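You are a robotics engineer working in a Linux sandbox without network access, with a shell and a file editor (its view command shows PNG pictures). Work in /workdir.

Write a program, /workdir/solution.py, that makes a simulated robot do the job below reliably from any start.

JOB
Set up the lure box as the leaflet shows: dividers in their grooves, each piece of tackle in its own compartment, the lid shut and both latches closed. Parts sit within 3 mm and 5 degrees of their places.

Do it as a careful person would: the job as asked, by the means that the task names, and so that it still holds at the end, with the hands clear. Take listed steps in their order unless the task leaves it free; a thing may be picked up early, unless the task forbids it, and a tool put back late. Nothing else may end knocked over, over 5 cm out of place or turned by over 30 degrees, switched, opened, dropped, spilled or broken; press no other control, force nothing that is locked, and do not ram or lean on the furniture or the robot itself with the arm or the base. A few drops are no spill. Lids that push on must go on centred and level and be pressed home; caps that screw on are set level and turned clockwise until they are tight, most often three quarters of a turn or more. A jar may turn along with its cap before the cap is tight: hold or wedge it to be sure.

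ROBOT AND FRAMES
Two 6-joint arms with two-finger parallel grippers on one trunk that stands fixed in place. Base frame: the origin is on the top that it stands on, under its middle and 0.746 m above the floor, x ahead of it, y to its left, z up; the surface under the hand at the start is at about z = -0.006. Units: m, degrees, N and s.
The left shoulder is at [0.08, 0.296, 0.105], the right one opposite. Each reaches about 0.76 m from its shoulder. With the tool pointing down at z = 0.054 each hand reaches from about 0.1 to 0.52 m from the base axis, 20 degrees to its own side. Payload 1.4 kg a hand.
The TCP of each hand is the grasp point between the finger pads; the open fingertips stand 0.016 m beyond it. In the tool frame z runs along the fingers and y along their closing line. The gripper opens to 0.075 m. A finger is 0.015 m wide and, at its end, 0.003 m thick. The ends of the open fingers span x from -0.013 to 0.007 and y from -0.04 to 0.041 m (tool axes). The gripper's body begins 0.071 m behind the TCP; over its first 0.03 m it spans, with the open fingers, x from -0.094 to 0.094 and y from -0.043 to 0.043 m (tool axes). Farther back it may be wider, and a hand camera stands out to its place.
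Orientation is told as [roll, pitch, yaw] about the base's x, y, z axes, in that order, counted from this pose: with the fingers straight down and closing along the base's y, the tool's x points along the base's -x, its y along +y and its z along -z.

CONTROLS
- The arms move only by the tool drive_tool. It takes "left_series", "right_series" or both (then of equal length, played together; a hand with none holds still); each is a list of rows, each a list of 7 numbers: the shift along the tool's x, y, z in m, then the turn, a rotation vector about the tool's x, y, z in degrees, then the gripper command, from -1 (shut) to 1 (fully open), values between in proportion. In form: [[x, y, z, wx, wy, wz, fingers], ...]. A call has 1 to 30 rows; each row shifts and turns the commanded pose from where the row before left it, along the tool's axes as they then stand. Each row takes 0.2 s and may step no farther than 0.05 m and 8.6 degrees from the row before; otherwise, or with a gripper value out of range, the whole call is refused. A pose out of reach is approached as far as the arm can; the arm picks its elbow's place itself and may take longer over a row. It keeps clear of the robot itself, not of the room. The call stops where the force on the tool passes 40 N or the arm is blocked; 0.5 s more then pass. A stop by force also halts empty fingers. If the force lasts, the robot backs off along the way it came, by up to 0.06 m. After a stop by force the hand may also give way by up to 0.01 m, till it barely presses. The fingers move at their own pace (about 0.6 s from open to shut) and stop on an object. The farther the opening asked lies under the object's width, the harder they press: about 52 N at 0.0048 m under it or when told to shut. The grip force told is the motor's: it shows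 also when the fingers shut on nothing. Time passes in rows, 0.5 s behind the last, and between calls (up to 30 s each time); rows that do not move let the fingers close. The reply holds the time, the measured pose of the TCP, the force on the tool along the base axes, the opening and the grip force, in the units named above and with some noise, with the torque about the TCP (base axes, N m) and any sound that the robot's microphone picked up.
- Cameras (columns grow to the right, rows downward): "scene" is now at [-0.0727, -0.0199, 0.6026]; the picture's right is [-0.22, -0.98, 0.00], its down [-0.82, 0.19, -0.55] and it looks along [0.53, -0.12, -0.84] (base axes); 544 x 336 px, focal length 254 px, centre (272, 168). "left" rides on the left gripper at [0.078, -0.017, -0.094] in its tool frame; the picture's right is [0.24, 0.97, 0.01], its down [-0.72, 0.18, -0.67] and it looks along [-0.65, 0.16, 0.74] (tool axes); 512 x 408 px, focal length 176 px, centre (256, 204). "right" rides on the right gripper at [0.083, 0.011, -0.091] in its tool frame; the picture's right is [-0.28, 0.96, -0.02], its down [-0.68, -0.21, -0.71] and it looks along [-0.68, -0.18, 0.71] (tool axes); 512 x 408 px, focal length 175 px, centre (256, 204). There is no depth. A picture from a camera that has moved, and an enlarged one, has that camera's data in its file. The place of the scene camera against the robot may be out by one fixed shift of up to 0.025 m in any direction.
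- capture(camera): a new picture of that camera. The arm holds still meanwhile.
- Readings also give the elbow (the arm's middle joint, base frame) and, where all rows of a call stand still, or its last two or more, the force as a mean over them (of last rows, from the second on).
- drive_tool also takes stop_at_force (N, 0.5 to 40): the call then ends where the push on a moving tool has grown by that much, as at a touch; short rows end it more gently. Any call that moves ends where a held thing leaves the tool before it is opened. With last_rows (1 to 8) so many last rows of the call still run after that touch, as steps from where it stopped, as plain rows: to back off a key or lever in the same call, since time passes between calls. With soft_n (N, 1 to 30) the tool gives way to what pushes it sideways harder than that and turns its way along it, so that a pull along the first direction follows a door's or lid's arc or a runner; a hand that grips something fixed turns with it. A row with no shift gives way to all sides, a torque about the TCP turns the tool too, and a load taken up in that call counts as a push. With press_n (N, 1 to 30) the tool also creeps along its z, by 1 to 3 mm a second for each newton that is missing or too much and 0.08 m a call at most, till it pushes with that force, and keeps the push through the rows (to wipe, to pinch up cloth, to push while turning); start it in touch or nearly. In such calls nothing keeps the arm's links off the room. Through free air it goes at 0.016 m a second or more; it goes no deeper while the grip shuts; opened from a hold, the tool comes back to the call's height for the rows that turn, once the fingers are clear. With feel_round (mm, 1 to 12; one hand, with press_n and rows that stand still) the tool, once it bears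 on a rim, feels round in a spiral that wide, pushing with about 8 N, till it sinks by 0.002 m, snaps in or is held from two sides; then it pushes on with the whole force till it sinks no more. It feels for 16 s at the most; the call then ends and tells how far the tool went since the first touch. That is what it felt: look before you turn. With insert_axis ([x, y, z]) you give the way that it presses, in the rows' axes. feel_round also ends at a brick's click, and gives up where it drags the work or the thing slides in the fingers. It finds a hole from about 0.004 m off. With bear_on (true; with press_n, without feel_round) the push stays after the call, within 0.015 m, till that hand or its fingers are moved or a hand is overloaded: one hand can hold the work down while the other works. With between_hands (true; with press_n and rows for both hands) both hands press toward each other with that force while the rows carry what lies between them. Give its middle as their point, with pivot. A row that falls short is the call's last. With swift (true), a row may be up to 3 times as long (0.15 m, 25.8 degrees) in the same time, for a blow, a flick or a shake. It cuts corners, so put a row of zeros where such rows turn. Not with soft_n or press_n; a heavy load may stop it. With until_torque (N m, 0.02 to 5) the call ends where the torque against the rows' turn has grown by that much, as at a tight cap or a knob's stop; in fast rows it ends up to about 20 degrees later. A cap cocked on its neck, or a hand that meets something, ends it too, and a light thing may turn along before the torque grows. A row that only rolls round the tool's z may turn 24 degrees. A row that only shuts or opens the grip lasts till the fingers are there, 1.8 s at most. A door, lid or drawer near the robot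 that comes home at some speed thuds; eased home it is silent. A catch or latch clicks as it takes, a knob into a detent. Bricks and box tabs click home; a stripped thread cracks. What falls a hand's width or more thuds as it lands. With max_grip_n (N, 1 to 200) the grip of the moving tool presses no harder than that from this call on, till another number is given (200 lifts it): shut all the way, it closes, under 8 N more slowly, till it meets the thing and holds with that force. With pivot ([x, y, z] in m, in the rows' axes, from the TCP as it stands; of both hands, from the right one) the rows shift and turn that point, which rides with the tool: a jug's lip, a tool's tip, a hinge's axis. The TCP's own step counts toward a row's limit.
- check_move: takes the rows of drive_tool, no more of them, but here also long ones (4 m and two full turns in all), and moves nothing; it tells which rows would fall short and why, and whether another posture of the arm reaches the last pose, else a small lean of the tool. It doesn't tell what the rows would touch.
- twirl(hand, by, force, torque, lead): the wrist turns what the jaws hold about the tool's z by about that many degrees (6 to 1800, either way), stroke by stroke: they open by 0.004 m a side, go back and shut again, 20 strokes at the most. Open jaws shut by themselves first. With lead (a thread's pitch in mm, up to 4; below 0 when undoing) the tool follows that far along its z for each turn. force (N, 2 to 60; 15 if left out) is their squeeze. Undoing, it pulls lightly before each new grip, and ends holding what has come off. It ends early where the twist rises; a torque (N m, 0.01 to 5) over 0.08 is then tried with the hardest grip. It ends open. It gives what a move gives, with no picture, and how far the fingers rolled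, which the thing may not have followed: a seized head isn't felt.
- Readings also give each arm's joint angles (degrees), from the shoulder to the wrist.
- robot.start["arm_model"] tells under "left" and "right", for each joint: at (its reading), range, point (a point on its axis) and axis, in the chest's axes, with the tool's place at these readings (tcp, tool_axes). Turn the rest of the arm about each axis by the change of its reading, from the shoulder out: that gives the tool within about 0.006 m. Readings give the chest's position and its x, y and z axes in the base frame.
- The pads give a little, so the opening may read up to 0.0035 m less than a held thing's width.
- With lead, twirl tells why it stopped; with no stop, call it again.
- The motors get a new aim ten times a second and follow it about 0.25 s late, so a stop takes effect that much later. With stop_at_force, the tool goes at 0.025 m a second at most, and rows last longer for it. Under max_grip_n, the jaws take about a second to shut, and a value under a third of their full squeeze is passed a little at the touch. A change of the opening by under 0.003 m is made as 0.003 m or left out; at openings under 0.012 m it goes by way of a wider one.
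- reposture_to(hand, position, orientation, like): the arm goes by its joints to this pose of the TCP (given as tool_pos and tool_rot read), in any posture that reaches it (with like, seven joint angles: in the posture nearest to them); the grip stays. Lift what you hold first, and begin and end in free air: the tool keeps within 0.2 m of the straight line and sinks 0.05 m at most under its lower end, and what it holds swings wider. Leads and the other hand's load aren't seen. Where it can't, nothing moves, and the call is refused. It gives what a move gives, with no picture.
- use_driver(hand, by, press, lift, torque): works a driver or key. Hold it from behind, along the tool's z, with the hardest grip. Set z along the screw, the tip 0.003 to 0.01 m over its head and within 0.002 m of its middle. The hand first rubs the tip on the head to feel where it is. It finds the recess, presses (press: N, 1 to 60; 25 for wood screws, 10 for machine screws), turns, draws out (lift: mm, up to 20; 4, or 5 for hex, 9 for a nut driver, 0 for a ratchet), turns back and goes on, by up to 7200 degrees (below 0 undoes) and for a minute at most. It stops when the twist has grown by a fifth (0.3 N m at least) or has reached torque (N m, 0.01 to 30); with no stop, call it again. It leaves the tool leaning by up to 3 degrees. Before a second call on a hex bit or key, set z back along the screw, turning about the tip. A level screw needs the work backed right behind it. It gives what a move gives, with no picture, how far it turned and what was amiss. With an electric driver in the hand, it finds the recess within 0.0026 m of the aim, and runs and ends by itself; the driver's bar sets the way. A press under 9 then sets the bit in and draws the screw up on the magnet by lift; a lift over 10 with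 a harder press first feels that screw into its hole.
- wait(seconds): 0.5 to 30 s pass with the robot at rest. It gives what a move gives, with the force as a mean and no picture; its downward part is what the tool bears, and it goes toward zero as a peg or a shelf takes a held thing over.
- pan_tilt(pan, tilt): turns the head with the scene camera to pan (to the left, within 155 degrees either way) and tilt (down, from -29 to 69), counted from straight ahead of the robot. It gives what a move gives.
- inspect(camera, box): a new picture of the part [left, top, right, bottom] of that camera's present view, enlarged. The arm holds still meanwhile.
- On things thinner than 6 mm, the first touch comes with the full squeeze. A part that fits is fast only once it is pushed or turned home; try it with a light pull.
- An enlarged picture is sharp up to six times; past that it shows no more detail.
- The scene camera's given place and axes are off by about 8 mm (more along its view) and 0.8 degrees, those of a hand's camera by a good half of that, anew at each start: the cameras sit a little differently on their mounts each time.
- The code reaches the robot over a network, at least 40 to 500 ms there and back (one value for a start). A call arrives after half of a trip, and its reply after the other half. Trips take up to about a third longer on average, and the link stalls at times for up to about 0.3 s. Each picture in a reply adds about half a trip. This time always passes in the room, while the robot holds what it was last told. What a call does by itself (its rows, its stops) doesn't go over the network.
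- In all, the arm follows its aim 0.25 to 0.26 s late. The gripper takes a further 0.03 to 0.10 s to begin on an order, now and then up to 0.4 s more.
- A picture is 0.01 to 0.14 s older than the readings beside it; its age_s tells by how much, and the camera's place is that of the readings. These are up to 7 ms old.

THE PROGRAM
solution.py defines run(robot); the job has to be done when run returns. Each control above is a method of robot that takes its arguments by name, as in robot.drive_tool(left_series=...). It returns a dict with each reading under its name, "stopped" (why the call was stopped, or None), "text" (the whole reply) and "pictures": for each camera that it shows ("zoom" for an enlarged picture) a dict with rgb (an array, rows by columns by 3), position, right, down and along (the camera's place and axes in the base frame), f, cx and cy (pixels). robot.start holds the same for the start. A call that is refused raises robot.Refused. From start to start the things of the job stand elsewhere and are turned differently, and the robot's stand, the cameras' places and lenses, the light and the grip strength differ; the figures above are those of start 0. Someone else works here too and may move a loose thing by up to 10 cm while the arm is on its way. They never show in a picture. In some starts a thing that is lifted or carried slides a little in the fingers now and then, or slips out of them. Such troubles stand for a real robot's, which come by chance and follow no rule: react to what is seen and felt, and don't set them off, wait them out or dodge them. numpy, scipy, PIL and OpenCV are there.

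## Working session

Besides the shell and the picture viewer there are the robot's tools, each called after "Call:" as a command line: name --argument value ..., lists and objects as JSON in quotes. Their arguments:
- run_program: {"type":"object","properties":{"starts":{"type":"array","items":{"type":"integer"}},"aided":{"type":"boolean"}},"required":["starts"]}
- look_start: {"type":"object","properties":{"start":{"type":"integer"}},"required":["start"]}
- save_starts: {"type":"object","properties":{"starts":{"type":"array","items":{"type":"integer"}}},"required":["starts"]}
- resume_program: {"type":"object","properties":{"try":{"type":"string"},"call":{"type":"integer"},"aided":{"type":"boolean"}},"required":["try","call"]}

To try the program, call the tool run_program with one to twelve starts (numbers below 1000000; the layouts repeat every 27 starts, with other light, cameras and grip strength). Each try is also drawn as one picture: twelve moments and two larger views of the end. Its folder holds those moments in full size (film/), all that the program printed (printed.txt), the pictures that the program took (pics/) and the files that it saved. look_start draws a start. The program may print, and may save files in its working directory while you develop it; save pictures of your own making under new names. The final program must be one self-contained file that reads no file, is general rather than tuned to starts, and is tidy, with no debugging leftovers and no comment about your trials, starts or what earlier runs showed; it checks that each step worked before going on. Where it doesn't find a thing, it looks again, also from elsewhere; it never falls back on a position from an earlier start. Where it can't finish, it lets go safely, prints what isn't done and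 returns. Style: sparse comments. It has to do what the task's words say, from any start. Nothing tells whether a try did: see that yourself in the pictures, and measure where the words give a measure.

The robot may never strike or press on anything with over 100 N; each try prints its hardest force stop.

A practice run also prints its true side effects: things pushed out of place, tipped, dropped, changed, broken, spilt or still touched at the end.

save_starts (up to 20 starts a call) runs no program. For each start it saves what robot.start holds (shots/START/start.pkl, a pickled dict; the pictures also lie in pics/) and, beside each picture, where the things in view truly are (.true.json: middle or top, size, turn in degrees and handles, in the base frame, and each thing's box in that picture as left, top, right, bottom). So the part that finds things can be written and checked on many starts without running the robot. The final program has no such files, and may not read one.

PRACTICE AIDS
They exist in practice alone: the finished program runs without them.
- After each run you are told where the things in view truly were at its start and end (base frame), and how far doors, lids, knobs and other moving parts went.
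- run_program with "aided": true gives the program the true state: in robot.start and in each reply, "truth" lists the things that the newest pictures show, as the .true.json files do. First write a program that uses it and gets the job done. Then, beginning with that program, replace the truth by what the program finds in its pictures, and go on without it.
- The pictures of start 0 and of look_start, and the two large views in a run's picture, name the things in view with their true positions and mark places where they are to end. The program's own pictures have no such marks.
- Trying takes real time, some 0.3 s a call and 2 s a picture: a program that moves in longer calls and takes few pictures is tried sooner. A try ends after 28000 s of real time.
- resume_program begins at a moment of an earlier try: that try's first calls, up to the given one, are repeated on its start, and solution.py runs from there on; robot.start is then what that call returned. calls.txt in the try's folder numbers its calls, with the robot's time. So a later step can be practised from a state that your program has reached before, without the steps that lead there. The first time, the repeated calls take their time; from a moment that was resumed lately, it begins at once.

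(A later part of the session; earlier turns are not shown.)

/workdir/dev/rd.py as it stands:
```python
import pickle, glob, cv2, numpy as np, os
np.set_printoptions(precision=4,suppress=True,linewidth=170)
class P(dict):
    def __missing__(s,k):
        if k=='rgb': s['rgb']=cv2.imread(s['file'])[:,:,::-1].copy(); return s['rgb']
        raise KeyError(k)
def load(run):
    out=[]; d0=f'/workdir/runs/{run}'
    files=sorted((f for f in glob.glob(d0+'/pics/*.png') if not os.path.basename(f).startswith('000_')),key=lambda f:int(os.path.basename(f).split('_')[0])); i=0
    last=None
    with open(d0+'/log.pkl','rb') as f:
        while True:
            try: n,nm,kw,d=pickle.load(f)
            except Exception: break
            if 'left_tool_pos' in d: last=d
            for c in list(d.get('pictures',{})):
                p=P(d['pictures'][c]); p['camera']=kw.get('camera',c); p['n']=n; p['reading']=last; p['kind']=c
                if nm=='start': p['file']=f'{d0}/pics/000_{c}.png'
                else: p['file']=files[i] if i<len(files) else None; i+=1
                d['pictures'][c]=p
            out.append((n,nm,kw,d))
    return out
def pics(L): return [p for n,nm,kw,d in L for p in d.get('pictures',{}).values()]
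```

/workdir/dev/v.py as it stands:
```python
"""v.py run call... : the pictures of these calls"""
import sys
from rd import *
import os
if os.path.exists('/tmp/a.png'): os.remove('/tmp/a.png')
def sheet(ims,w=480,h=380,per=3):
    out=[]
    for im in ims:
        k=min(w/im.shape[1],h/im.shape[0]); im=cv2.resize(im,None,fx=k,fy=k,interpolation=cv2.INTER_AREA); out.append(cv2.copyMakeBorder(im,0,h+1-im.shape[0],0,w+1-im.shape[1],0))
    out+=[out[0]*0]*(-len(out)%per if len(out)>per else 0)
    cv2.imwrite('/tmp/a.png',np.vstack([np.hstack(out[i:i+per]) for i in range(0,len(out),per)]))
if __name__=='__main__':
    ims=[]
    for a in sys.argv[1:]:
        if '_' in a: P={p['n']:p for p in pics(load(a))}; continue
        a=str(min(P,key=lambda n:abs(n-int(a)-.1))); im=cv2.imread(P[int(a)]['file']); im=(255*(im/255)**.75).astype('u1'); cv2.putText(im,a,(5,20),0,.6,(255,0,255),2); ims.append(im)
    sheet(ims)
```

```bash
cd /workdir; cat dev/p8_job.py | head -420
```

```text
# ---------------------------------------------------------------- the job

class Job:
    def __init__(self, robot):
        self.rig = Rig(robot)
        self.scene, self.known, self.arms = Scene(self.rig), self.rig.known, self.rig.arms
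        self.overview, self.just_found, self.homes, self.fitted, self.begun = None, False, {}, {}, set()
        self.held, self.hold, self.origin, self.offset, self.stray = None, None, None, pose(), None

    # moving about

    def go(self, arm, goal):
        """Moves through free air to a tool pose or to joint angles."""
        if arm.adrift:
            self.travel(arm, arm.parked)
            arm.anchor()
        self.travel(arm, goal if np.ndim(goal) == 1 else arm.solve(goal, -1))

    def travel(self, arm, q):
        load = moved(inv(grasp(self.held, pose(), self.hold)), self.held.balls) if self.held and self.hold.arm is arm else None
        for _ in range(6):
            space = self.scene.space(arm, max(arm.width, arm.opening), load, dip=-0.017)
            if space.gaps(arm.q)[0] < 0:
                arm.glide(shifted(arm.T, 0.03 * unit(UP - arm.T[:3, 2])))
            way = None if q is None else space.route(arm.q, q, 0.028) or space.route(arm.q, q, 0.012, arm.trail)
            if way is None:
                break
            stopped = arm.follow(way[1:], 0.04 if load is None else 0.03, rest=3)
            log('go', arm.side, q.round(), len(way), stopped)
            if not stopped:
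                arm.trail = (arm.trail + way)[-60:]
                return
            if stopped != BARRED:
                raise Trouble('the %s arm was stopped: %s' % (arm.side, stopped))
        if way is None and q is not None and q is not arm.parked:
            arm.shunned.append(q)
        raise Trouble('there is no free way for the %s arm' % arm.side)

    def raise_arms(self):
        for arm in self.arms.values():
            T, turn = arm.T, rz(arm.q[0])
            lifts = [arm.solve(pose(T[:3, 3] + 0.05 * UP, turn @ ry(-a) @ turn.T @ T[:3, :3])) for a in (0, 10, 20, 30)]
            arm.follow([q for q in lifts if q is not None][:1] + [np.r_[arm.q[0], RAISED], arm.parked])
        return True

    def park(self, but=None):
        for arm in self.arms.values():
            if arm is not but and np.abs(arm.q - arm.parked).max() > 5:
                self.go(arm, arm.parked)

    def use(self, arm):
        self.park(but=arm)
        if not arm.calibrated:
            self.calibrate(arm)

    # looking about

    def face(self, point, turn=0.0, tilt=58.0):
        return self.rig.turn_head(deg(np.arctan2(point[1], point[0] + 0.16)) + turn, tilt)

    def box_outline(self, scale=1.1):
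        return corners(block(self.scene.B, -scale * BOX * [1, 1, 0], scale * BOX))

    def find_box(self):
        """Looks for the box with the head; once it is known, near where it was. Returns the view of it."""
        scene, views, first = self.scene, [], self.overview is None
        before = scene.B
        self.park()
        for turn in (0, -40, 40, -80, 80) if first else (0, -25, 25):
            views.append(self.rig.turn_head(turn - 15, 52) if first else self.face(before[:3, 3], turn))
            rough = scene.find_box(views, [0.25, 0, 0], 0.9) if first else scene.find_box(views, before[:3, 3], 0.2)
            if rough is None:
                continue
            view = self.face(rough[:3, 3])
            again = scene.find_box([view], rough[:3, 3], 0.35 if first else 0.2)
            T = rough if again is None else again
            self.known.reset_box(T if first or T[:3, 0] @ before[:3, 0] > 0 else T @ pose(R=rz(180)))
            near = self.rig.close_up(view, self.box_outline(1.2))
            if not first:
                self.sight_lid(near)
            if self.known.learn_box(near, scene.bands, 0.02, 0.3) > 0.3:
                view.T, self.just_found = self.known.camera(view), not first
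                return view
            self.known.reset_box(before)
        raise Trouble('the lure box is not to be seen')

    def survey(self):
        scene, views = self.scene, [self.find_box()]
        self.overview = self.rig.close_up(views[0], ring(0.5, 0) + scene.B[:3, 3], 9)
        views += [self.face(scene.B[:3, 3], 45, 55), self.face(scene.B[:3, 3], 0, 35)]
        if not scene.find_furniture(views):
            scene.find_furniture(views + [self.face(scene.B[:3, 3], -35, 40)])
        self.face(scene.B[:3, 3])
        glances = self.calibrate(self.arms['right'])
        self.overview.T = self.known.camera(self.overview)
        self.locate(scene.tackle + ['rack'], [self.overview])
        for view in glances:
            if scene.rack is None:
                view.T = self.known.camera(view)
                scene.find_rack([view], scene.B[:3, 3], 0.65)
        return True

    def viewpoints(self, arm, points, count, share=0.85):
        """Joint settings from which the hand's camera sees these points."""
        rng, space, mount = np.random.default_rng(0), self.scene.space(arm, OPEN), self.known.hand_camera(arm.side)
        view, middle, found = View(self.rig.lenses[arm.side], arm.T @ mount), points.mean(0), []
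        for part in arm.parts()[:6]:
            view.hide(part)
        screens = [lid_block(self.scene.B, self.scene.lid)] * (self.scene.lid > 0) + FRAME
        for room, far in itertools.product((0.035, 0.02), np.maximum(np.linspace(0.14, 0.5, 15000), 0.27)):
            eye = middle + rng.uniform([-far, -far, far / 2], [far, far, far / 2 + 0.16])
            R = rot(rng.normal(size=3) * [0.45, 0.45, 0]) @ rz(rng.uniform(0, 360)) @ DOWN
            view.T = pose(eye, R @ mount[:3, :3])
            if R[2, 2] < -0.55 and view.shows(view.project(points), 5).mean() >= share:
                q = arm.solve(view.T @ inv(mount), 5)
                if q is not None and not behind(middle[None], eye, screens)[0] and space.clearance(q) > room:
                    found.append(q)
            if len(found) >= (count if far < 0.28 else count / 3):
                break
        return found

    def calibrate(self, arm):
        """Looks at the box from many sides, which tells the errors of the arm's joints and of its camera. Returns the views."""
        options, before, bands = self.viewpoints(arm, self.box_outline(), 60), copy.deepcopy(self.known), self.scene.bands
        glances, views, fits = [], [], []
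        for _ in range(min(14, len(options))):
            spread = [min([norm((q - view.q) * [1, 1.5, 1.5, 1, 1, 0.4]) for view in views] or [-norm(q - arm.q)]) for q in options]
            try:
                self.go(arm, options.pop(int(np.argmax(spread))))
            except Trouble:
                continue
            glances.append(self.rig.wide(arm.side))
            views.append(self.rig.close_up(glances[-1], self.box_outline(1.12 if any(fits) else 1.35)))
            fits.append(self.known.learn_next(views[-1], bands, np.count_nonzero(fits)))
            if np.count_nonzero(fits) == 8:
                break
        log('cal', np.array(fits))
        # A first view that fits the wrong edges spoils the others, so other orders are tried too.
        for first in (2, 4, 6) * any(fit < 0.47 for fit in fits):
            other, again = copy.deepcopy(before), []
            for view in views[first:] + views[:first]:
                again.append(other.learn_next(view, bands, np.count_nonzero(again)))
            log('cal', np.array(again))
            if sum(again) > sum(fits):
                self.known.x, self.known.cov, fits = other.x, other.cov, again
        if np.count_nonzero(fits) < 4:
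            if arm.side == 'left':
                self.rig.able.remove(arm)
            raise Trouble('the %s hand gets no good view of the box' % arm.side)
        arm.calibrated = True
        return glances

    def look_over(self):
        """A fine view of the table with the arms out of the way; the last such view while something is held."""
        if not self.held:
            self.park()
            self.overview = self.rig.close_up(self.face(self.scene.B[:3, 3]), ring(0.5, 0) + self.scene.B[:3, 3], 4)
            self.scene.refresh(self.overview)
        return self.overview

    def look_into_box(self):
        scene, arm = self.scene, self.arms['right']
        self.use(arm)
        points = apply(scene.B, lattice(np.linspace(-0.13, 0.13, 6), [-0.07, 0, 0.07], [0.025]))
        self.go(arm, min(self.viewpoints(arm, points, 40, 1.0) or [arm.q],
                         key=lambda q: norm((arm.tool(q) @ self.known.mount[arm.side])[:3, 3] - scene.B[:3, 3] - 0.27 * UP)))
        wide = self.rig.wide(arm.side)
        if not self.sight_box(wide):
            self.find_box()
            raise Trouble('the box is not where it was')
        return wide

    def look_around(self, centre):
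        """Views of the table from the head, then from a hand for what the head has not seen, beginning near centre."""
        yield self.rig.close_up(self.face(centre), ring(0.17, 0) + centre, 2)
        self.park()
        P = lattice(np.arange(-0.05, 0.8, 0.04), np.arange(-1, 0.45, 0.04), [self.scene.z + 0.015])
        box = [block(self.scene.B, BOX * [-1, -1, 0], BOX), lid_block(self.scene.B, self.scene.lid)]
        P = P[self.scene.open_to(P, 0.015, box) & (norm(P - ARM_BASE['right'], axis=1) < 0.8) & (norm(P - self.scene.B[:3, 3], axis=1) < 0.7)]

        def unseen(view, radius):
            return P[behind(P, view.T[:3, 3], box) | ~view.shows(view.project(P[:, None] + ring(radius, 0, 6))).all(1)]

        for turn in (-45, 40, 0):
            view = self.rig.close_up(self.face(self.scene.B[:3, 3], turn, 60), P, 4)
            yield view
            P = unseen(view, 0.03) if turn else P
        for _ in range(8):
            crowd = (norm(P[:, None] - P, axis=2) < 0.1).sum(1)
            target = P[np.argmax(np.minimum(crowd, 12) * np.exp(-norm(P - centre, axis=1) / 0.25))] if len(P) else centre
            for arm in self.rig.able:
                options = self.viewpoints(arm, ring(0.1, 0) + target, 12)
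                if options:
                    self.use(arm)
                    self.go(arm, min(options, key=lambda q: norm((arm.tool(q) @ self.known.mount[arm.side])[:2, 3] - target[:2])))
                    view = self.rig.close_up(self.rig.wide(arm.side), ring(0.25, 0) + target, 4)
                    yield view
                    P = unseen(view, 0.02)
                    break
            P = P[norm(P - target, axis=1) > 0.05]

    def locate(self, things, views=()):
        """Finds pieces of tackle, or the 'rack', anywhere on the table; first those that might pass for others.

        The head looks on for as long as a find is in doubt.
        """
        scene, missing = self.scene, sorted(things, key=lambda t: getattr(t, 'mark', None) not in ('pink', 'orange'))
        last, best = scene.rack if missing == ['rack'] else missing[0].T, dict.fromkeys(missing, 0)
        for k, view in enumerate(itertools.chain(views, self.look_around((scene.B if last is None else last)[:3, 3])), -len(views)):
            for t in missing:
                best[t] = (scene.find_rack([view], scene.B[:3, 3], 0.65) if t == 'rack' else
                           scene.find_tackle(t, [view], scene.B[:3, 3], 0.8, best[t] + 0.05)) or best[t]
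            missing = [t for t in missing if best[t] <= getattr(t, 'good', 0) * (k < 3)]
            view.layers.clear()
            if not missing:
                break
        self.face(scene.B[:3, 3])
        return not missing

    def sight_box(self, view, hidden=()):
        """Follows the box, which slides easily. Just after the head has found it, fainter edges will do."""
        seen, known, bands = view.without(hidden), self.known, self.scene.bands
        least, self.just_found = 0.3 if self.just_found else 0.4, False
        known.loosen_box(0.001, 0.4)
        bumped = copy.deepcopy(known)
        bumped.loosen_box(0.006, 2.5)
        before = self.scene.B  #D
        far = bumped.learn_box(seen, bands, 0.015)
        near = known.learn_box(seen, bands, 0.004, max(least, far - 0.04))
        if far > 0.4 and near <= max(least, far - 0.04):
            known.x, known.cov = bumped.x, bumped.cov
        log('box', view.camera, near, far, local(before, self.scene.B))
        view.T = seen.T
        return near > least or far > 0.4

    def sight_lid(self, view):
        """Tells a shut lid from an open one by the edges that fit better."""
        opened, shut = (self.known.learn_box(view, bands, 0.015, np.inf) for bands in (box_bands, shut_box_bands))
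        log('lid', opened, shut)
        self.scene.lid = 0.0 if shut > opened else LID_OPEN

    # taking and placing

    def take(self, thing, hold):
        """Closes the fingers on the thing, unless a closer look shows it in its place. Returns whether they did."""
        arm = hold.arm
        self.use(arm)
        arm.opening = opening = min(OPEN, thing.width + (thing.slack if thing.seat is None else thing.play))
        self.go(arm, shifted(grasp(thing, self.scene.where(thing), hold), hold.out))
        thing.failed += (hold,)
        G, share = self.aim_at(thing, hold), 0.85
        if thing.done:
            return False
        if thing.T is not None:
            arm.glide(shifted(G, 0.6 * hold.out), rest=3)
            G, share = self.aim_at(thing, hold), 0.5
        stopped, thing.looks = arm.glide(shifted(G, share * hold.out), G, step=0.008), 0
        miss = np.inf if stopped or apart(arm.T, G) > 0.009 else arm.rest_at(G)
        if miss < 0.005:
            arm.set_fingers(0, thing.squeeze)
        log('gripped', stopped, miss, arm.width * 1000, self.rig.reply[arm.side + '_wrist_force'])
        by_the_tip = isinstance(thing, Bait) and arm.width < thing.width - 0.003 - 0.001 * len(thing.failed)
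        if by_the_tip or not arm.has(thing):
            arm.set_fingers(opening)
            arm.glide(shifted(G, hold.out))
            arm.adrift |= miss > 0.005
            raise Trouble('the fingers did not get hold of the %s' % thing.name)
        self.offset, thing.failed = offset_in(arm.T, G), ()
        return True

    def aim_at(self, thing, hold):
        """Returns the tool's pose for the hold after a look at the thing, provided that the hold still suits it."""
        before, boxed = self.scene.where(thing), thing.seat is not None
        self.sight(thing, hold.arm)
        T = self.scene.where(thing)
        again = rated(thing, T, hold, grip_space(self.scene, thing, hold.arm, boxed), boxed)
        log('take', thing.name, hold.merit, hold.arm.side, hold[2:6], again and again.merit, 'moved', local(before, T), check(self, thing, T))
        if apart(before, T) > 0.015:
            thing.failed = thing.failed[:-1]
        if not thing.done and (again is None or again.merit < min(hold.merit - 2, 6) or apart(before, T) > 0.015):
            raise Trouble('the %s is not where it was' % thing.name)
        return grasp(thing, T, hold)

    def sight(self, thing, arm):
        """Measures a thing below the hand."""
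        scene, T, wide = self.scene, self.scene.where(thing), self.rig.wide(arm.side)
        if thing.slot is not None:
            scene.refresh(wide)
            if not scene.sight_rack([wide]):
                self.locate(['rack'], [wide])
                raise Trouble('the dividers are not where they were')
            return
        if isinstance(thing, Handle):
            if not self.sight_box(wide):
                self.find_box()
            return
        if thing.seat is not None:
            self.sight_box(wide)
            if self.sight_seat(thing, wide) <= thing.fair:
                thing.seat = None
                raise Trouble('the %s is not where it was' % thing.name)
            return
        scene.refresh(wide, but=thing)
        near = self.rig.close_up(wide, moved(T, thing.balls + [0, 0, 0, 0.02]))
        seen, quality = scene.fit_lying(thing, [near], T)
        log('sight', quality)
        if quality < thing.good and (scene.find_tackle(thing, [near], T[:3, 3], 0.04, quality) or
                                     scene.find_tackle(thing, [wide], T[:3, 3], 0.15, quality + 0.1)):
            return
        if quality > thing.fair:
            thing.T = scene.fit_depth(thing, near, seen, quality)
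        else:
            scene.tell_apart(thing, near)
            self.locate([thing])
            raise Trouble('the %s is not where it was' % thing.name)

    def lift(self, thing, hold):
        G = grasp(thing, self.scene.where(thing), hold)
        self.held, self.hold, self.origin = thing, hold, self.scene.where(thing)
        thing.T = thing.seat = thing.slot = None
        hold.arm.glide(shifted(G, hold.out))
        self.keep(thing, hold.arm)

    def keep(self, thing, arm):
        """Makes sure that the thing is still in the hand."""
        if arm.width < 0.0006:
            log('LOST', thing.name, arm.width, self.rig.reply['text'][-300:])
            self.held, thing.fallen = None, True
            raise Trouble('the %s slipped from the fingers' % thing.name)

    def put_aside(self, thing, hold):
        """Sets the held thing down on the table, to be taken anew."""
        scene, boxed = self.scene, self.scene.in_box(self.origin)
        _, legs, stop = stopover(scene, thing, *self.ends(thing), scene.free_spots(self.overview)) if boxed else (0, [[hold]], self.origin)
        if legs:
            self.set_down(thing, legs[0][-1], stop)

    def recover(self, thing):
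        """Looks for a thing that has got lost, in the box and then on the table. Returns whether it was found."""
        wide, scene, thing.seat = self.look_into_box(), self.scene, thing.place
        if thing in scene.tackle:
            thing.seat = inv(scene.B) @ scene.find_in_box(thing, self.rig.close_up(wide, self.box_outline(1), 4))
        if self.sight_seat(thing, wide) > thing.good:
            return True
        thing.seat, thing.done = None, False
        if thing in scene.tackle and not self.locate([thing]):
            # It may have been taken for another piece.
            loose = [t for t in scene.tackle if t.seat is None]
            for t in loose:
                t.T = None
            self.locate([thing], [self.look_over()])
            self.locate(loose, [self.overview])
        return thing.T is not None

    def bring(self, thing, hold, T):
        """Carries the held thing to just above the pose T."""
        try:
            self.go(hold.arm, shifted(grasp(thing, T, hold), hold.out))
        finally:
            self.keep(thing, hold.arm)

    def sight_held(self, thing, hold, over_box):
        """Measures how the thing sits in the fingers, and the box if it is below. Returns False if the box has gone."""
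        arm, G = hold.arm, grasp(thing, pose(), hold)
        before = arm.T @ self.offset @ inv(G)
        near, load = moved(before, thing.balls + [0, 0, 0, 0.015]), [thing.solid(before)]
        wide = self.rig.wide(arm.side)
        if over_box and not self.sight_box(wide, load):
            self.find_box()
            return False
        views = [self.rig.close_up(wide, near)]
        if over_box:
            views.append(self.rig.close_up(self.rig.wide('scene'), np.vstack([near[:, :3], self.box_outline()]), 2))
            if not self.sight_box(views[1], load):
                views.pop()
        T, quality = self.scene.fit_held(thing, views, before, arm.T @ pose(PAD))
        log('held', quality, local(before, T), check(self, thing, T))
        if quality > thing.fair:
            self.offset = inv(arm.T) @ T @ G
        if thing in self.scene.tackle and abs(rotvec(self.offset[:3, :3])[1]) > rad(9):
            turned = min((hold._replace(tilt=tilt) for tilt in TILTS), key=lambda h: norm(gap(arm.T, grasp(thing, T, h))[3:]))
            if turned.tilt != hold.tilt:
                self.hold, self.offset = turned, inv(arm.T) @ grasp(thing, T, turned)
                raise Trouble('the %s has turned in the fingers' % thing.name)
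        return True

    def sight_seat(self, thing, wide, within=0.0017):
        """Measures a thing in the box; looks at it that agree are averaged. Returns how well its outline fits."""
        scene, before = self.scene, self.scene.where(thing)
        near = self.rig.close_up(wide, moved(before, thing.balls + [0, 0, 0, 0.015]))
        if isinstance(thing, Divider):
            T, quality = scene.outline(thing, [near], before, [0.001, 0.0005, 0.002, 0.01, 0.01, 0.02])
        else:
            T, quality = scene.fit_lying(thing, [near], before)
        log('seat', thing.name, quality, local(scene.B @ thing.place, T), check(self, thing, T))
        if quality > thing.fair:
            thing.looks = min(thing.looks, 2) * (apart(before, T) < 0.0045) + 1
            thing.seat = inv(scene.B) @ nudged(before, gap(before, T) / thing.looks)
            miss = gap(thing.place, thing.seat)
            thing.done = norm(miss[:2]) < within and miss[2] < 0.004 and norm(miss[3:]) < rad(3)
        return quality

    def let_go(self, thing, hold, slack=0.007):
        arm, self.held = hold.arm, None
        arm.set_fingers(thing.width + slack)
        arm.glide(shifted(arm.T, 0.8 * hold.out), rest=2)

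    def tool_for(self, thing, hold, T):
        """The tool's pose that has the held thing at T."""
        return grasp(thing, T, hold) @ inv(self.offset)

    def set_down(self, thing, hold, T):
        self.bring(thing, hold, T)
        self.sight_held(thing, hold, False)
        arm, P, G = hold.arm, self.tool_for(thing, hold, T), grasp(thing, T, hold)
        q = arm.solve(P, 0)
        if q is None or min(grip_space(self.scene, thing, arm, False).gaps(q)) < 0.002:
            P = pose(apply(P, PAD) + 0.015 * norm(gap(P, G)[3:]) * UP, G[:3, :3]) @ pose(-PAD)
```

```bash
cd /workdir; cat dev/sh.sh; grep -n "yellow" runs/067_start512/out.txt | cut -c1-220 | head -80
```

```text
#!/bin/sh
# sh.sh run from to [exclude]
awk -v a=$2 -v b=$3 '$1>=a && $1<=b' /workdir/runs/$1/out.txt | grep -v " go \| box \| cal ${4:+\|$4}" | awk '{$2="";print}' | sed 's/ \+/ /g; s/est-truth/E/; s/crankbait/bait/; s/\[ /[/g; s/ \]/]/g; s/-0\. /0 /g; s/\b0\. /0 /g; s/ yaw 0.0//; s/ tilt 0$//; s/ None//' | cut -c1-160
18:47 64 found yellow bobber [ 0.63  -0.431  0.001] 0.000 0.989 0.594
85:138 219 found yellow bobber [ 0.635 -0.428  0.001] 0.000 0.532 0.414
86:138 219 refresh yellow bobber True 0.473 0.006
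190:298 461 found yellow bobber [ 0.647 -0.443  0.004] 6.826 0.523 0.649
191:298 461 refresh yellow bobber True 0.610 0.012
208:323 495 == stow the yellow bobber
209:323 495 plan yellow bobber 13.100 7.875 -inf
218:335 520 take yellow bobber 13.100 right (-30, 0, 0, 0) 12.877 moved [7.8 2.2 4.7 0.  0.  0. ] 
224:338 524 found yellow bobber [ 0.652 -0.429  0.001] 0.000 0.504 0.387
225:338 524 take yellow bobber 13.100 right (-30, 0, 0, 0) 5.060 moved [14.4  0.5 -4.4  0.   0.   0. ] 
226:338 524 TROUBLE the yellow bobber is not where it was
227:338 524 plan yellow bobber 12.920 7.875 -inf
229:346 542 found yellow bobber [ 0.63  -0.431  0.001] 0.000 0.982 0.541
230:346 542 refresh yellow bobber True 0.928 0.022
233:346 542 plan yellow bobber 13.100 7.875 -inf
242:356 556 take yellow bobber 13.100 right (-30, 0, 0, 0) 12.823 moved [8.8 1.9 5.  0.  0.  0. ] 
248:359 562 found yellow bobber [ 0.656 -0.428  0.001] 0.000 0.511 0.389
249:359 562 take yellow bobber 13.100 right (-30, 0, 0, 0) None moved [16.3  1.2 -4.9  0.   0.   0. ] 
250:359 562 TROUBLE the yellow bobber is not where it was
251:359 562 plan yellow bobber 12.920 7.875 -inf
253:367 581 found yellow bobber [ 0.631 -0.431  0.001] 0.000 0.983 0.540
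254:367 581 refresh yellow bobber True 0.934 0.025
257:367 581 plan yellow bobber 13.100 7.875 -inf
267:377 595 found yellow bobber [ 0.65  -0.43   0.001] 0.000 0.731 0.459
268:377 595 take yellow bobber 13.100 right (-30, 0, 0, 0) 10.767 moved [19.6  0.6  0.   0.   0.   0. ] 
269:377 595 TROUBLE the yellow bobber is not where it was
270:377 595 plan yellow bobber 12.920 7.875 -inf
272:385 612 found yellow bobber [ 0.631 -0.431  0.001] 0.000 0.984 0.540
273:385 612 refresh yellow bobber True 0.951 0.020
276:385 612 plan yellow bobber 13.100 7.875 -inf
286:395 626 found yellow bobber [ 0.653 -0.43   0.001] 0.000 0.607 0.435
287:395 626 take yellow bobber 13.100 right (-30, 0, 0, 0) None moved [22.6  1.4  0.   0.   0.   0. ] 
288:395 626 TROUBLE the yellow bobber is not where it was
289:395 626 plan yellow bobber 12.920 7.875 -inf
291:403 643 found yellow bobber [ 0.63  -0.431  0.001] 0.000 0.981 0.540
292:403 643 refresh yellow bobber True 0.936 0.023
295:403 643 plan yellow bobber 13.100 7.875 -inf
303:413 657 take yellow bobber 13.100 right (-30, 0, 0, 0) 12.857 moved [7.8 0.5 4.4 0.  0.  0. ] 
309:416 660 found yellow bobber [ 0.652 -0.428  0.001] 0.000 0.516 0.398
310:416 660 take yellow bobber 13.100 right (-30, 0, 0, 0) 6.062 moved [14.1  2.5 -4.4  0.   0.   0. ] 
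312:419 671 TROUBLE the fingers did not get hold of the yellow bobber
313:419 671 plan yellow bobber 12.920 7.875 -inf
316:429 685 found yellow bobber [ 0.63  -0.431  0.001] 0.000 0.982 0.540
317:429 685 refresh yellow bobber True 0.939 0.022
320:429 685 plan yellow bobber 13.100 7.875 -inf
330:439 698 found yellow bobber [ 0.65  -0.436  0.001] 0.000 0.537 0.437
331:439 698 take yellow bobber 13.100 right (-30, 0, 0, 330) None moved [19.1 -4.8  0.1  0.   0.   0. ] 
332:439 698 TROUBLE the yellow bobber is not where it was
333:439 698 plan yellow bobber 12.920 7.875 -inf
335:447 717 found yellow bobber [ 0.631 -0.431  0.001] 0.000 0.983 0.541
336:447 717 refresh yellow bobber True 0.932 0.020
339:447 717 plan yellow bobber 13.100 7.875 -inf
347:457 730 take yellow bobber 13.100 right (-30, 0, 0, 330) 12.754 moved [8.8 1.9 4.7 0.  0.  0. ] 
355:460 734 found yellow bobber [ 0.653 -0.436  0.001] 0.000 0.455 0.384
356:460 734 take yellow bobber 13.100 right (-30, 0, 0, 330) None moved [14.1 -6.8 -4.7  0.   0.   0. ] 
357:460 734 TROUBLE the yellow bobber is not where it was
358:460 734 plan yellow bobber 12.920 7.875 -inf
360:468 753 found yellow bobber [ 0.63  -0.431  0.001] 0.000 0.984 0.540
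361:468 753 refresh yellow bobber True 0.941 0.023
364:468 753 plan yellow bobber 13.100 7.875 -inf
374:478 767 found yellow bobber [ 0.65  -0.436  0.001] 0.000 0.564 0.449
375:478 767 take yellow bobber 13.100 right (-30, 0, 0, 330) None moved [19.9 -5.   0.   0.   0.   0. ] 
376:478 767 TROUBLE the yellow bobber is not where it was
377:478 767 plan yellow bobber 12.920 7.875 -inf
379:486 785 found yellow bobber [ 0.631 -0.431  0.001] 0.000 0.979 0.539
380:486 785 refresh yellow bobber True 0.931 0.020
383:486 785 plan yellow bobber 13.100 7.875 -inf
393:496 799 found yellow bobber [ 0.65  -0.437  0.001] 0.000 0.583 0.442
394:496 799 take yellow bobber 13.100 right (-30, 0, 0, 330) None moved [19.2 -5.6 -0.   0.   0.   0. ] 
395:496 799 TROUBLE the yellow bobber is not where it was
396:496 799 plan yellow bobber 12.920 7.875 -inf
398:504 817 found yellow bobber [ 0.63  -0.431  0.001] 0.000 0.984 0.542
399:504 817 refresh yellow bobber True 0.935 0.020
402:504 817 FAILED stow the yellow bobber the yellow bobber is not where it was
```

```bash
cd /workdir; sed -n 420,760p dev/p8_job.py; cat dev/p9_run.py
```

```text
            P = pose(apply(P, PAD) + 0.015 * norm(gap(P, G)[3:]) * UP, G[:3, :3]) @ pose(-PAD)
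        if arm.glide(shifted(P, 0.01 * UP), shifted(P, -0.0015 * UP), step=0.005, rest=3) or gap(P, arm.T)[2] > 0.007:
            arm.glide(shifted(P, hold.out))
            self.scene.avoided.append(drum(T, 0.01, 0, 0.01))
            raise Trouble('the %s does not come down onto the table' % thing.name)
        if gap(P, arm.T)[2] > 0.002:
            arm.settle(P, 0.002, 1)
        self.let_go(thing, hold, thing.slack)
        thing.T = T

    def lower(self, arm, P):
        """Comes down to just above the pose P. Returns whether nothing was in the way."""
        arm.settle(shifted(P, 0.044 * UP), 0.0006, 6)
        log('hover', gap(P, arm.T)[:3] @ self.scene.B[:3, :3] * 1000)
        for height, step in ((0.031, 0.004), (0.014, 0.006), (0.003, 0.004)):
            goal = shifted(P, height * UP)
            stopped = arm.glide(goal, step=step)
            log('down', height, stopped, gap(goal, arm.T)[:3] @ self.scene.B[:3, :3] * 1000, self.rig.reply[arm.side + '_wrist_force'])
            if not stopped and 0.003 < gap(goal, arm.T)[2] < 0.006:
                arm.settle(goal, 0.002, 1)
            if stopped or gap(goal, arm.T)[2] > 0.0035:
                return False
        return True

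    def leave(self, thing, hold, P):
        """Sets the thing on the box's floor at the tool pose P, lets go and checks how it sits."""
        arm = hold.arm
        if isinstance(thing, Divider):
            for depth in (0.006, 0.012, 0.02):
                stopped = arm.glide(shifted(P, -depth * UP), step=0.004)
                log('home', gap(P, arm.T)[:3] @ self.scene.B[:3, :3] * 1000, self.rig.reply[arm.side + '_wrist_force'])
                if stopped or gap(P, arm.T)[2] < 0.0018:
                    break
            arm.glide(P, step=0.003)
        else:
            arm.settle(shifted(P, 0.0015 * UP), 0.0007, 6)
            log('near', gap(P, arm.T)[:3] @ self.scene.B[:3, :3] * 1000)
            for _ in range(3):
                if gap(P, arm.T)[2] > 0.0007:
                    arm.settle(P, 0, 1)
        log('set', gap(P, arm.T)[:3] @ self.scene.B[:3, :3] * 1000)
        self.let_go(thing, hold)
        thing.seat = thing.place
        self.sight(thing, arm)

    def set_in(self, thing, hold):
        """Lowers the held thing into its place in the box."""
        scene, arm, gripped = self.scene, hold.arm, self.offset
        nudges = [[0.0012 * s * (not y), y * s] for y in (0.002, 0, 0.004, 0.0065) for s in (1, -1)] * isinstance(thing, Divider)
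        for nudge in [[0, 0], [0, 0]] + nudges:
            if norm(gap(arm.T, shifted(grasp(thing, scene.B @ thing.place, hold), hold.out))[:3]) > 0.012:
                self.bring(thing, hold, scene.B @ thing.place)
            if self.sight_held(thing, hold, True):
                P = self.tool_for(thing, hold, scene.B @ pose([*nudge, 0]) @ thing.place)
                if self.lower(arm, P) and arm.has(thing):
                    return self.leave(thing, hold, P)
                arm.glide(shifted(P, hold.out), rest=2)
                self.keep(thing, arm)
                self.offset = gripped if nudges and apart(gripped, self.offset) < 0.01 else self.offset
        if not nudges:
            self.put_aside(thing, hold)
        raise Trouble('the %s does not go into its place' % thing.name)

    def move_on(self, thing, legs, stop):
        """Takes the thing to its place in the box, or to a stop on the table."""
        _, first, last = legs[0]
        if self.held is not thing:
            if not self.take(thing, first):
                return
            if stop is None and thing in self.scene.tackle and thing.seat is not None and apart(thing.seat, thing.place) < 0.012:
                P = self.tool_for(thing, first, self.scene.B @ thing.place)
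                first.arm.glide(shifted(P, 0.004 * UP), step=0.004)
                return self.leave(thing, first, P)
            self.lift(thing, first)
        if stop is None:
            self.set_in(thing, last)
        else:
            self.set_down(thing, last, stop)

    def ends(self, thing):
        """The holds on a thing where it is, and those at its place."""
        scene = self.scene
        firsts = [self.hold] if self.held is thing else holds(scene, thing, scene.where(thing), thing.seat is not None)
        return firsts, holds(scene, thing, scene.B @ thing.place, True)

    def clear_away(self, thing, lane=()):
        """Lays a piece that is in the way on a bare place. Till it is back on the table, it counts as astray."""
        _, legs, stop = stopover(self.scene, thing, *self.ends(thing), self.scene.free_spots(self.overview, lane))
        self.stray = thing if legs or self.held else None
        if not legs:
            raise Trouble('the %s is in the way' % thing.name)
        self.move_on(thing, legs, stop)

    def slide(self, body, goals, worth, spared=None):
        """Slides the box or the rack over the table, first clearing its way. Returns whether a slide was to be had."""
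        scene, view = self.scene, self.look_over()
        movable = [t for t in scene.tackle if t is not spared and t.T is not None and top(holds(scene, t, t.T, False)) > 3]
        plan = best_slide(scene, body, goals, worth, view, movable)
        if plan is None:
            log('NO SLIDE', body)
            return False
        log('SLIDE', body, plan.merit, local(scene.pose_of(body), plan.goal), plan.hold[2:6], plan.hold.merit, [t.name for t in plan.in_the_way])
        self.homes.setdefault(body, scene.pose_of(body))
        lane = [around(moved(T, OUTLINES[body])) for T in between(scene.pose_of(body), plan.goal, 4)]
        for thing in plan.in_the_way:
            self.clear_away(thing, lane)
        handle, hold, arm = plan.handle, plan.hold, plan.hold.arm
        self.take(handle, hold)
        grip = inv(scene.pose_of(body)) @ grasp(handle, scene.where(handle), hold)
        arm.glide(*[T @ grip for T in between(scene.pose_of(body), plan.goal, 12)[1:]], step=0.005, rest=2)
        log('slid', local(plan.goal @ grip, arm.T), self.rig.reply[arm.side + '_wrist_force'])
        T = arm.T @ inv(grip)
        T = pose([*T[:2, 3], scene.z], rz(yaw_of(T)))
        if body == 'box':
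            self.known.move_box(T)
            self.known.loosen_box(0.005, 3)
            self.rig.able = list(self.arms.values())
        else:
            scene.rack = T
        self.let_go(handle, hold)
        self.sight(handle, arm)
        log('after', local(plan.goal, scene.pose_of(body)))
        return True

    def begin(self, stroke, styles, opening, skip):
        """Brings an arm to the start of a stroke. Returns the arm and the stroke's poses."""
        found = strokes(self.scene, stroke, styles, opening, skip)
        if not found:
            raise Trouble('no arm reaches it')
        _, arm, style = found[0]
        log('stroke', stroke.__name__, found[0].merit, arm.side, style)
        self.use(arm)
        arm.opening = opening
        for _ in range(3):
            self.go(arm, stroke(self.scene.B, *style)[0])
            if not self.sight_box(self.rig.wide(arm.side)):
                self.find_box()
            poses = stroke(self.scene.B, *style)
            if norm(gap(arm.T, poses[0])[:3]) < 0.012:
                return arm, poses
        raise Trouble('the box does not stay put')

    # the steps

    def fit_divider(self, groove):
        scene, d = self.scene, self.fitted.get(groove)
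        if d is None or d.slot is not None:
            if scene.rack is None and not self.locate(['rack']):
                raise Trouble('the dividers are not to be seen')
            place = pose([*groove, FLOOR])
            lasts = holds(scene, Divider(0), scene.B @ place, True)
            d = max(scene.racked, key=lambda d: top(pairs(d, holds(scene, d, scene.where(d), False), lasts)))
            self.fitted[groove], d.place = d, place
        return self.stow(d)

    def stow(self, thing):
        """Brings a thing one step nearer to its place. Returns whether it is there."""
        scene = self.scene
        self.begun.add(thing)
        if thing.done:
            return True
        stray, self.stray = self.stray, None
        if stray and stray.T is None:
            if self.held or stray.seat is not None or self.recover(stray) and stray.T is None:
                self.look_over()
                self.clear_away(stray)
            return False
        if self.held is not thing and scene.where(thing) is None and not self.recover(thing):
            raise Trouble('the %s is not to be seen' % thing.name)
        firsts, lasts = self.ends(thing)
        legs, stop = pairs(thing, firsts, lasts), None
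        merit = top(legs)
        log('plan', thing.name, top(firsts), top(lasts), merit)
        if merit < 5 and thing in scene.tackle and firsts and lasts:
            before, spots = thing.T, scene.free_spots(self.look_over())
            if thing.T is not before:
                return False
            staged = stopover(scene, thing, firsts, lasts, spots)
            log('stopover', staged[0], staged[1] and staged[2][:3, 3])
            if staged[0] > merit + 2:
                merit, legs, stop = staged
        if merit < (2 if thing.slot is None else 6) and not self.held and self.make_room(thing, firsts, lasts, merit):
            return False
        if not legs:
            raise Trouble('the %s is out of reach' % thing.name)
        self.move_on(thing, legs, stop)
        return thing.done

    def make_room(self, thing, firsts, lasts, merit):
        """Slides the rack or the box so that the thing and its place come within reach."""
        scene = self.scene
        if thing.slot is not None:
            bodies = ['rack', 'box'] if top(firsts) < top([hold for hold in lasts if hold.arm.side == 'right']) else ['box', 'rack']

            def ease(there):
                lasts = holds(there, thing, there.B @ thing.place, True)
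                return np.mean([max(-2, top(lasts and pairs(d, holds(there, d, there.where(d), False, styles_of(lasts, 20)), lasts)))
                                for d in {scene.racked[0], scene.racked[-1]}])
        else:
            bodies, boxed, bare = ['box', 'rack'], thing.seat is not None, scene.supposing('rack', None)
            asides = [(shifted(scene.B, way), 1) for way in ring(0.06, 0, 8)] + [(shifted(scene.B, [9, 9, 0]), 3)]
            styles = list(itertools.product(self.rig.able, TILTS[:3], [0], [0]) if boxed else dict.fromkeys(
                style for T, count in asides for style in styles_of(holds(bare.supposing('box', T), thing, scene.where(thing), False), count)))

            def ease(there):
                found = {hold.arm: hold.merit for hold in reversed(styles and holds(there, thing, there.where(thing), boxed, styles))}
                return max([min(first, top(holds(there, thing, there.B @ thing.place, True, [(arm, tilt, 0, 0) for tilt in TILTS[:3]])))
                            for arm, first in found.items()], default=-np.inf)

        def worth(there, least=max(merit, ease(scene) - 2, 0) + 3):
            gained = ease(there)
            return gained if gained > least else -np.inf

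        return any(self.slide(body, poses_around(scene.pose_of(body), 0.15, 0.025, range(-45, 46, 15)), worth, thing) for body in bodies)

    def put_back(self, body):
        """Slides the box or the rack back to about where it stood; the box so that its latches can be reached."""
        scene, worth = self.scene, latch_room if body == 'box' else lambda there: 10
        home = self.homes.get(body, scene.pose_of(body))

        def near(T, shift, turn):
            return norm(gap(T, home)[:2]) < shift and abs(gap(T, home)[5]) < rad(turn)

        back = near(scene.pose_of(body), 0.04, 23)
        if back and worth(scene) > 2:
            return True
        goals = [(cost, T) for cost, T in poses_around(home, 0.028, 0.014, (-16, 0, 16)) if near(T, 0.032, 20)]
        if self.slide(body, goals, worth):
            return False
        if not back:
            raise Trouble('the way back is not free')
        return True

    def check_seats(self, things):
        """Looks at these things in the box once more."""
        wide = self.look_into_box()
        for thing in things:
            thing.looks = 0
            thing.done = self.sight_seat(thing, wide, 0.0022) > thing.fair and thing.done
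        return True

    def shut_lid(self):
        scene = self.scene
        arm, poses = self.begin(lid_stroke, lid_styles(), CAGE, ['lid', *LATCHES])
        arm.glide(*poses[1:], step=0.008, rest=5)
        view = self.rig.wide(arm.side)
        self.known.loosen_box(0.004, 1.5)
        self.sight_lid(view)
        if scene.lid or not self.sight_box(view):
            self.find_box()
        return scene.lid == 0

    def close_latch(self, x, presses):
        scene = self.scene
        if scene.latches[x] > 14:
            arm, poses = self.begin(latch_stroke, latch_styles(x), 0, ['lid', x])
            arm.glide(poses[1], step=0.006)
            arm.settle(poses[1], 0.001, 2)
            arm.glide(*poses[2:], step=0.004)
        else:
            arm, poses = self.begin(pinch_stroke, pinch_styles(x), PINCH, ['lid', x])
            self.pinch(arm, *poses, next(presses))
        wide = self.rig.wide(arm.side)
        if not self.sight_box(wide):
            wide = self.find_box()
        near = self.rig.close_up(wide, [[*apply(scene.B, [x, -0.098, 0.035]), 0.04]])
        return scene.sight_latch(x, near) and scene.latches[x] < 4

    def pinch(self, arm, above, on_lid, press):
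        """Bears on the lid with one finger, so that the box stays put, and snaps the latch home with the other."""
        out = gap(on_lid, above)[:3]
        arm.glide(shifted(on_lid, 0.17 * out), step=0.005)
        arm.settle(shifted(on_lid, 0.11 * out), 0.001, 2)
        stopped = arm.press(on_lid, bearing(self.scene.B, on_lid), -press * UP)
        log('press', press, local(on_lid, arm.T), self.rig.reply[arm.side + '_wrist_force'])
        self.rig.sounds.clear()
        for opening in [] if stopped else np.arange(PINCH - 0.008, 0.02, -0.004):
            arm.set_fingers(opening, 45)
            log('pinch', arm.width, self.rig.reply[arm.side + '_grip_force'], self.rig.reply[arm.side + '_wrist_force'])
            if any('click' in sound for sound in self.rig.sounds):
                break
        here = arm.T
        arm.press(here, UP, np.zeros(3))
        arm.glide(shifted(here, out - 0.003 * self.scene.B[:3, 1]), step=0.005)

    def persist(self, step, *arguments):
        """Repeats a step till it reports success. It gives up sooner where the same trouble keeps coming."""
        troubles = ['it does not come right']
        for _ in range(18):
            try:
                if step(*arguments):
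                    return
            except Trouble as trouble:
                log('TROUBLE', trouble)
                troubles.append(str(trouble))
                if troubles[-9:] == troubles[-1:] * 9:
                    break
        raise Trouble(troubles[-1])

    def can_do_without(self, step):
        """Whether the job goes on after this step has failed, as nothing is missing from the box for it."""
        return step in (self.stow, self.check_seats, self.put_back) and all(
            t.seat is not None and norm(gap(t.seat, t.place)[:3]) < 0.02 for t in self.begun)

    def withdraw(self):
        """Returns what is still held to where it was taken from, or else to a bare place, and moves the hands clear."""
        if self.held:
            T, spots = self.origin, self.scene.free_spots(self.overview)[0]
            self.origin = pose(min(spots, key=lambda p: norm(p - T[:3, 3]), default=T[:3, 3]), T[:3, :3])
            self.set_down(self.held, self.hold, T)
        self.park()
        return True

    def checking(self, what, things):
        yield 'check ' + what, self.check_seats, things
        for thing in things:
            if thing.seat is not None and not thing.done:
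                yield 'set the %s straight' % thing.name, self.stow, thing

    def tidying(self):
        yield 'put the box back', self.put_back, 'box'
        yield 'put the divider block back', self.put_back, 'rack'

    def steps(self):
        yield 'raise the arms', self.raise_arms
        yield 'find the box and the parts', self.survey
        for k, groove in enumerate(GROOVES, 1):
            yield 'fit divider %d' % k, self.fit_divider, groove
        yield from self.checking('the dividers', self.scene.dividers)
        for thing in self.scene.tackle:
            yield 'stow the ' + thing.name, self.stow, thing
        yield from self.tidying()
        yield from self.checking('the filled box', self.scene.dividers + self.scene.tackle)
        yield from self.tidying()
        yield 'shut the lid', self.shut_lid
        for side, x in zip(('left', 'right'), LATCHES):
            yield 'close the %s latch' % side, self.close_latch, x, itertools.chain((18, 25), itertools.repeat(31))


def run(robot):
    job = Job(robot)

    def attempt(name, *step):
        log('==', name)
        try:
            job.persist(*step)
        except (Trouble, robot.Refused) as trouble:
            log('FAILED', name, trouble)
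            print('Could not %s: %s.' % (name, trouble))
            return False
        return True

    JOB.append(job)  #D
    steps = job.steps()
    for name, *step in steps:
        if not attempt(name, *step) and not job.can_do_without(step[0]):
            print('Not done: %s.' % '; '.join([name] + [later[0] for later in steps if later[1] != job.put_back]))
            if job.homes and attempt('let go', job.withdraw):
                for chore in job.tidying():
                    attempt(*chore)
            break
    attempt('move the hands clear', job.withdraw)
```

```bash
cd /workdir; sh dev/sh.sh 067_start512 323 346; grep " go " runs/067_start512/out.txt | awk '$1>=323 && $1<=346'; grep " cal " runs/067_start512/out.txt; python3 dev/v.py 067_start512 334 335 337 338
```

```text
323 seat split shot tub 0.706 [-0.2 -1.3 -0.1 0 0 -0.]
323 == stow the yellow bobber
323 plan yellow bobber 13.100 7.875 -inf
331 stopover 10.588 [0.36 -0.56 0.001]
334 found swivel tub [0.561 -0.394 0.001] 0.000 0.955 0.657
334 refresh swivel tub False 0.864 0.010
334 found leader spool [0.641 -0.524 0.001] 0.000 0.941 0.544
334 refresh leader spool True 0.887 0.015
335 sight 0.482
335 take yellow bobber 13.100 right (-30, 0, 0, 0) 12.877 moved [7.8 2.2 4.7 0 0 0.]
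337 found swivel tub [0.563 -0.391 0.001] 0.000 0.945 0.483
337 refresh swivel tub False 0.866 0.013
338 rolled 0.579 -0.473 0.181 0.207
338 sight 0.342
338 rolled 0.580 -0.472 0.183 0.140
338 found yellow bobber [0.652 -0.429 0.001] 0.000 0.504 0.387
338 take yellow bobber 13.100 right (-30, 0, 0, 0) 5.060 moved [14.4 0.5 -4.4 0 0 0.]
338 TROUBLE the yellow bobber is not where it was
338 plan yellow bobber 12.920 7.875 -inf
346 found yellow bobber [0.63 -0.431 0.001] 0.000 0.982 0.541
346 refresh yellow bobber True 0.928 0.022
346 found leader spool [0.626 -0.52 0.001] 0.000 0.996 0.639
346 refresh leader spool True 0.978 0.015
346 plan yellow bobber 13.100 7.875 -inf
325 509 go right [-125.    0.   65.   75.    0.    0.] 24 None
333 520 go right [-15.  58.  33.  61.  -7. -13.] 2 None
340 541 go right [-125.    0.   65.   75.    0.    0.] 2 None
47 64 cal [0.527 0.531 0.549 0.537 0.619 0.555 0.598 0.488]
```

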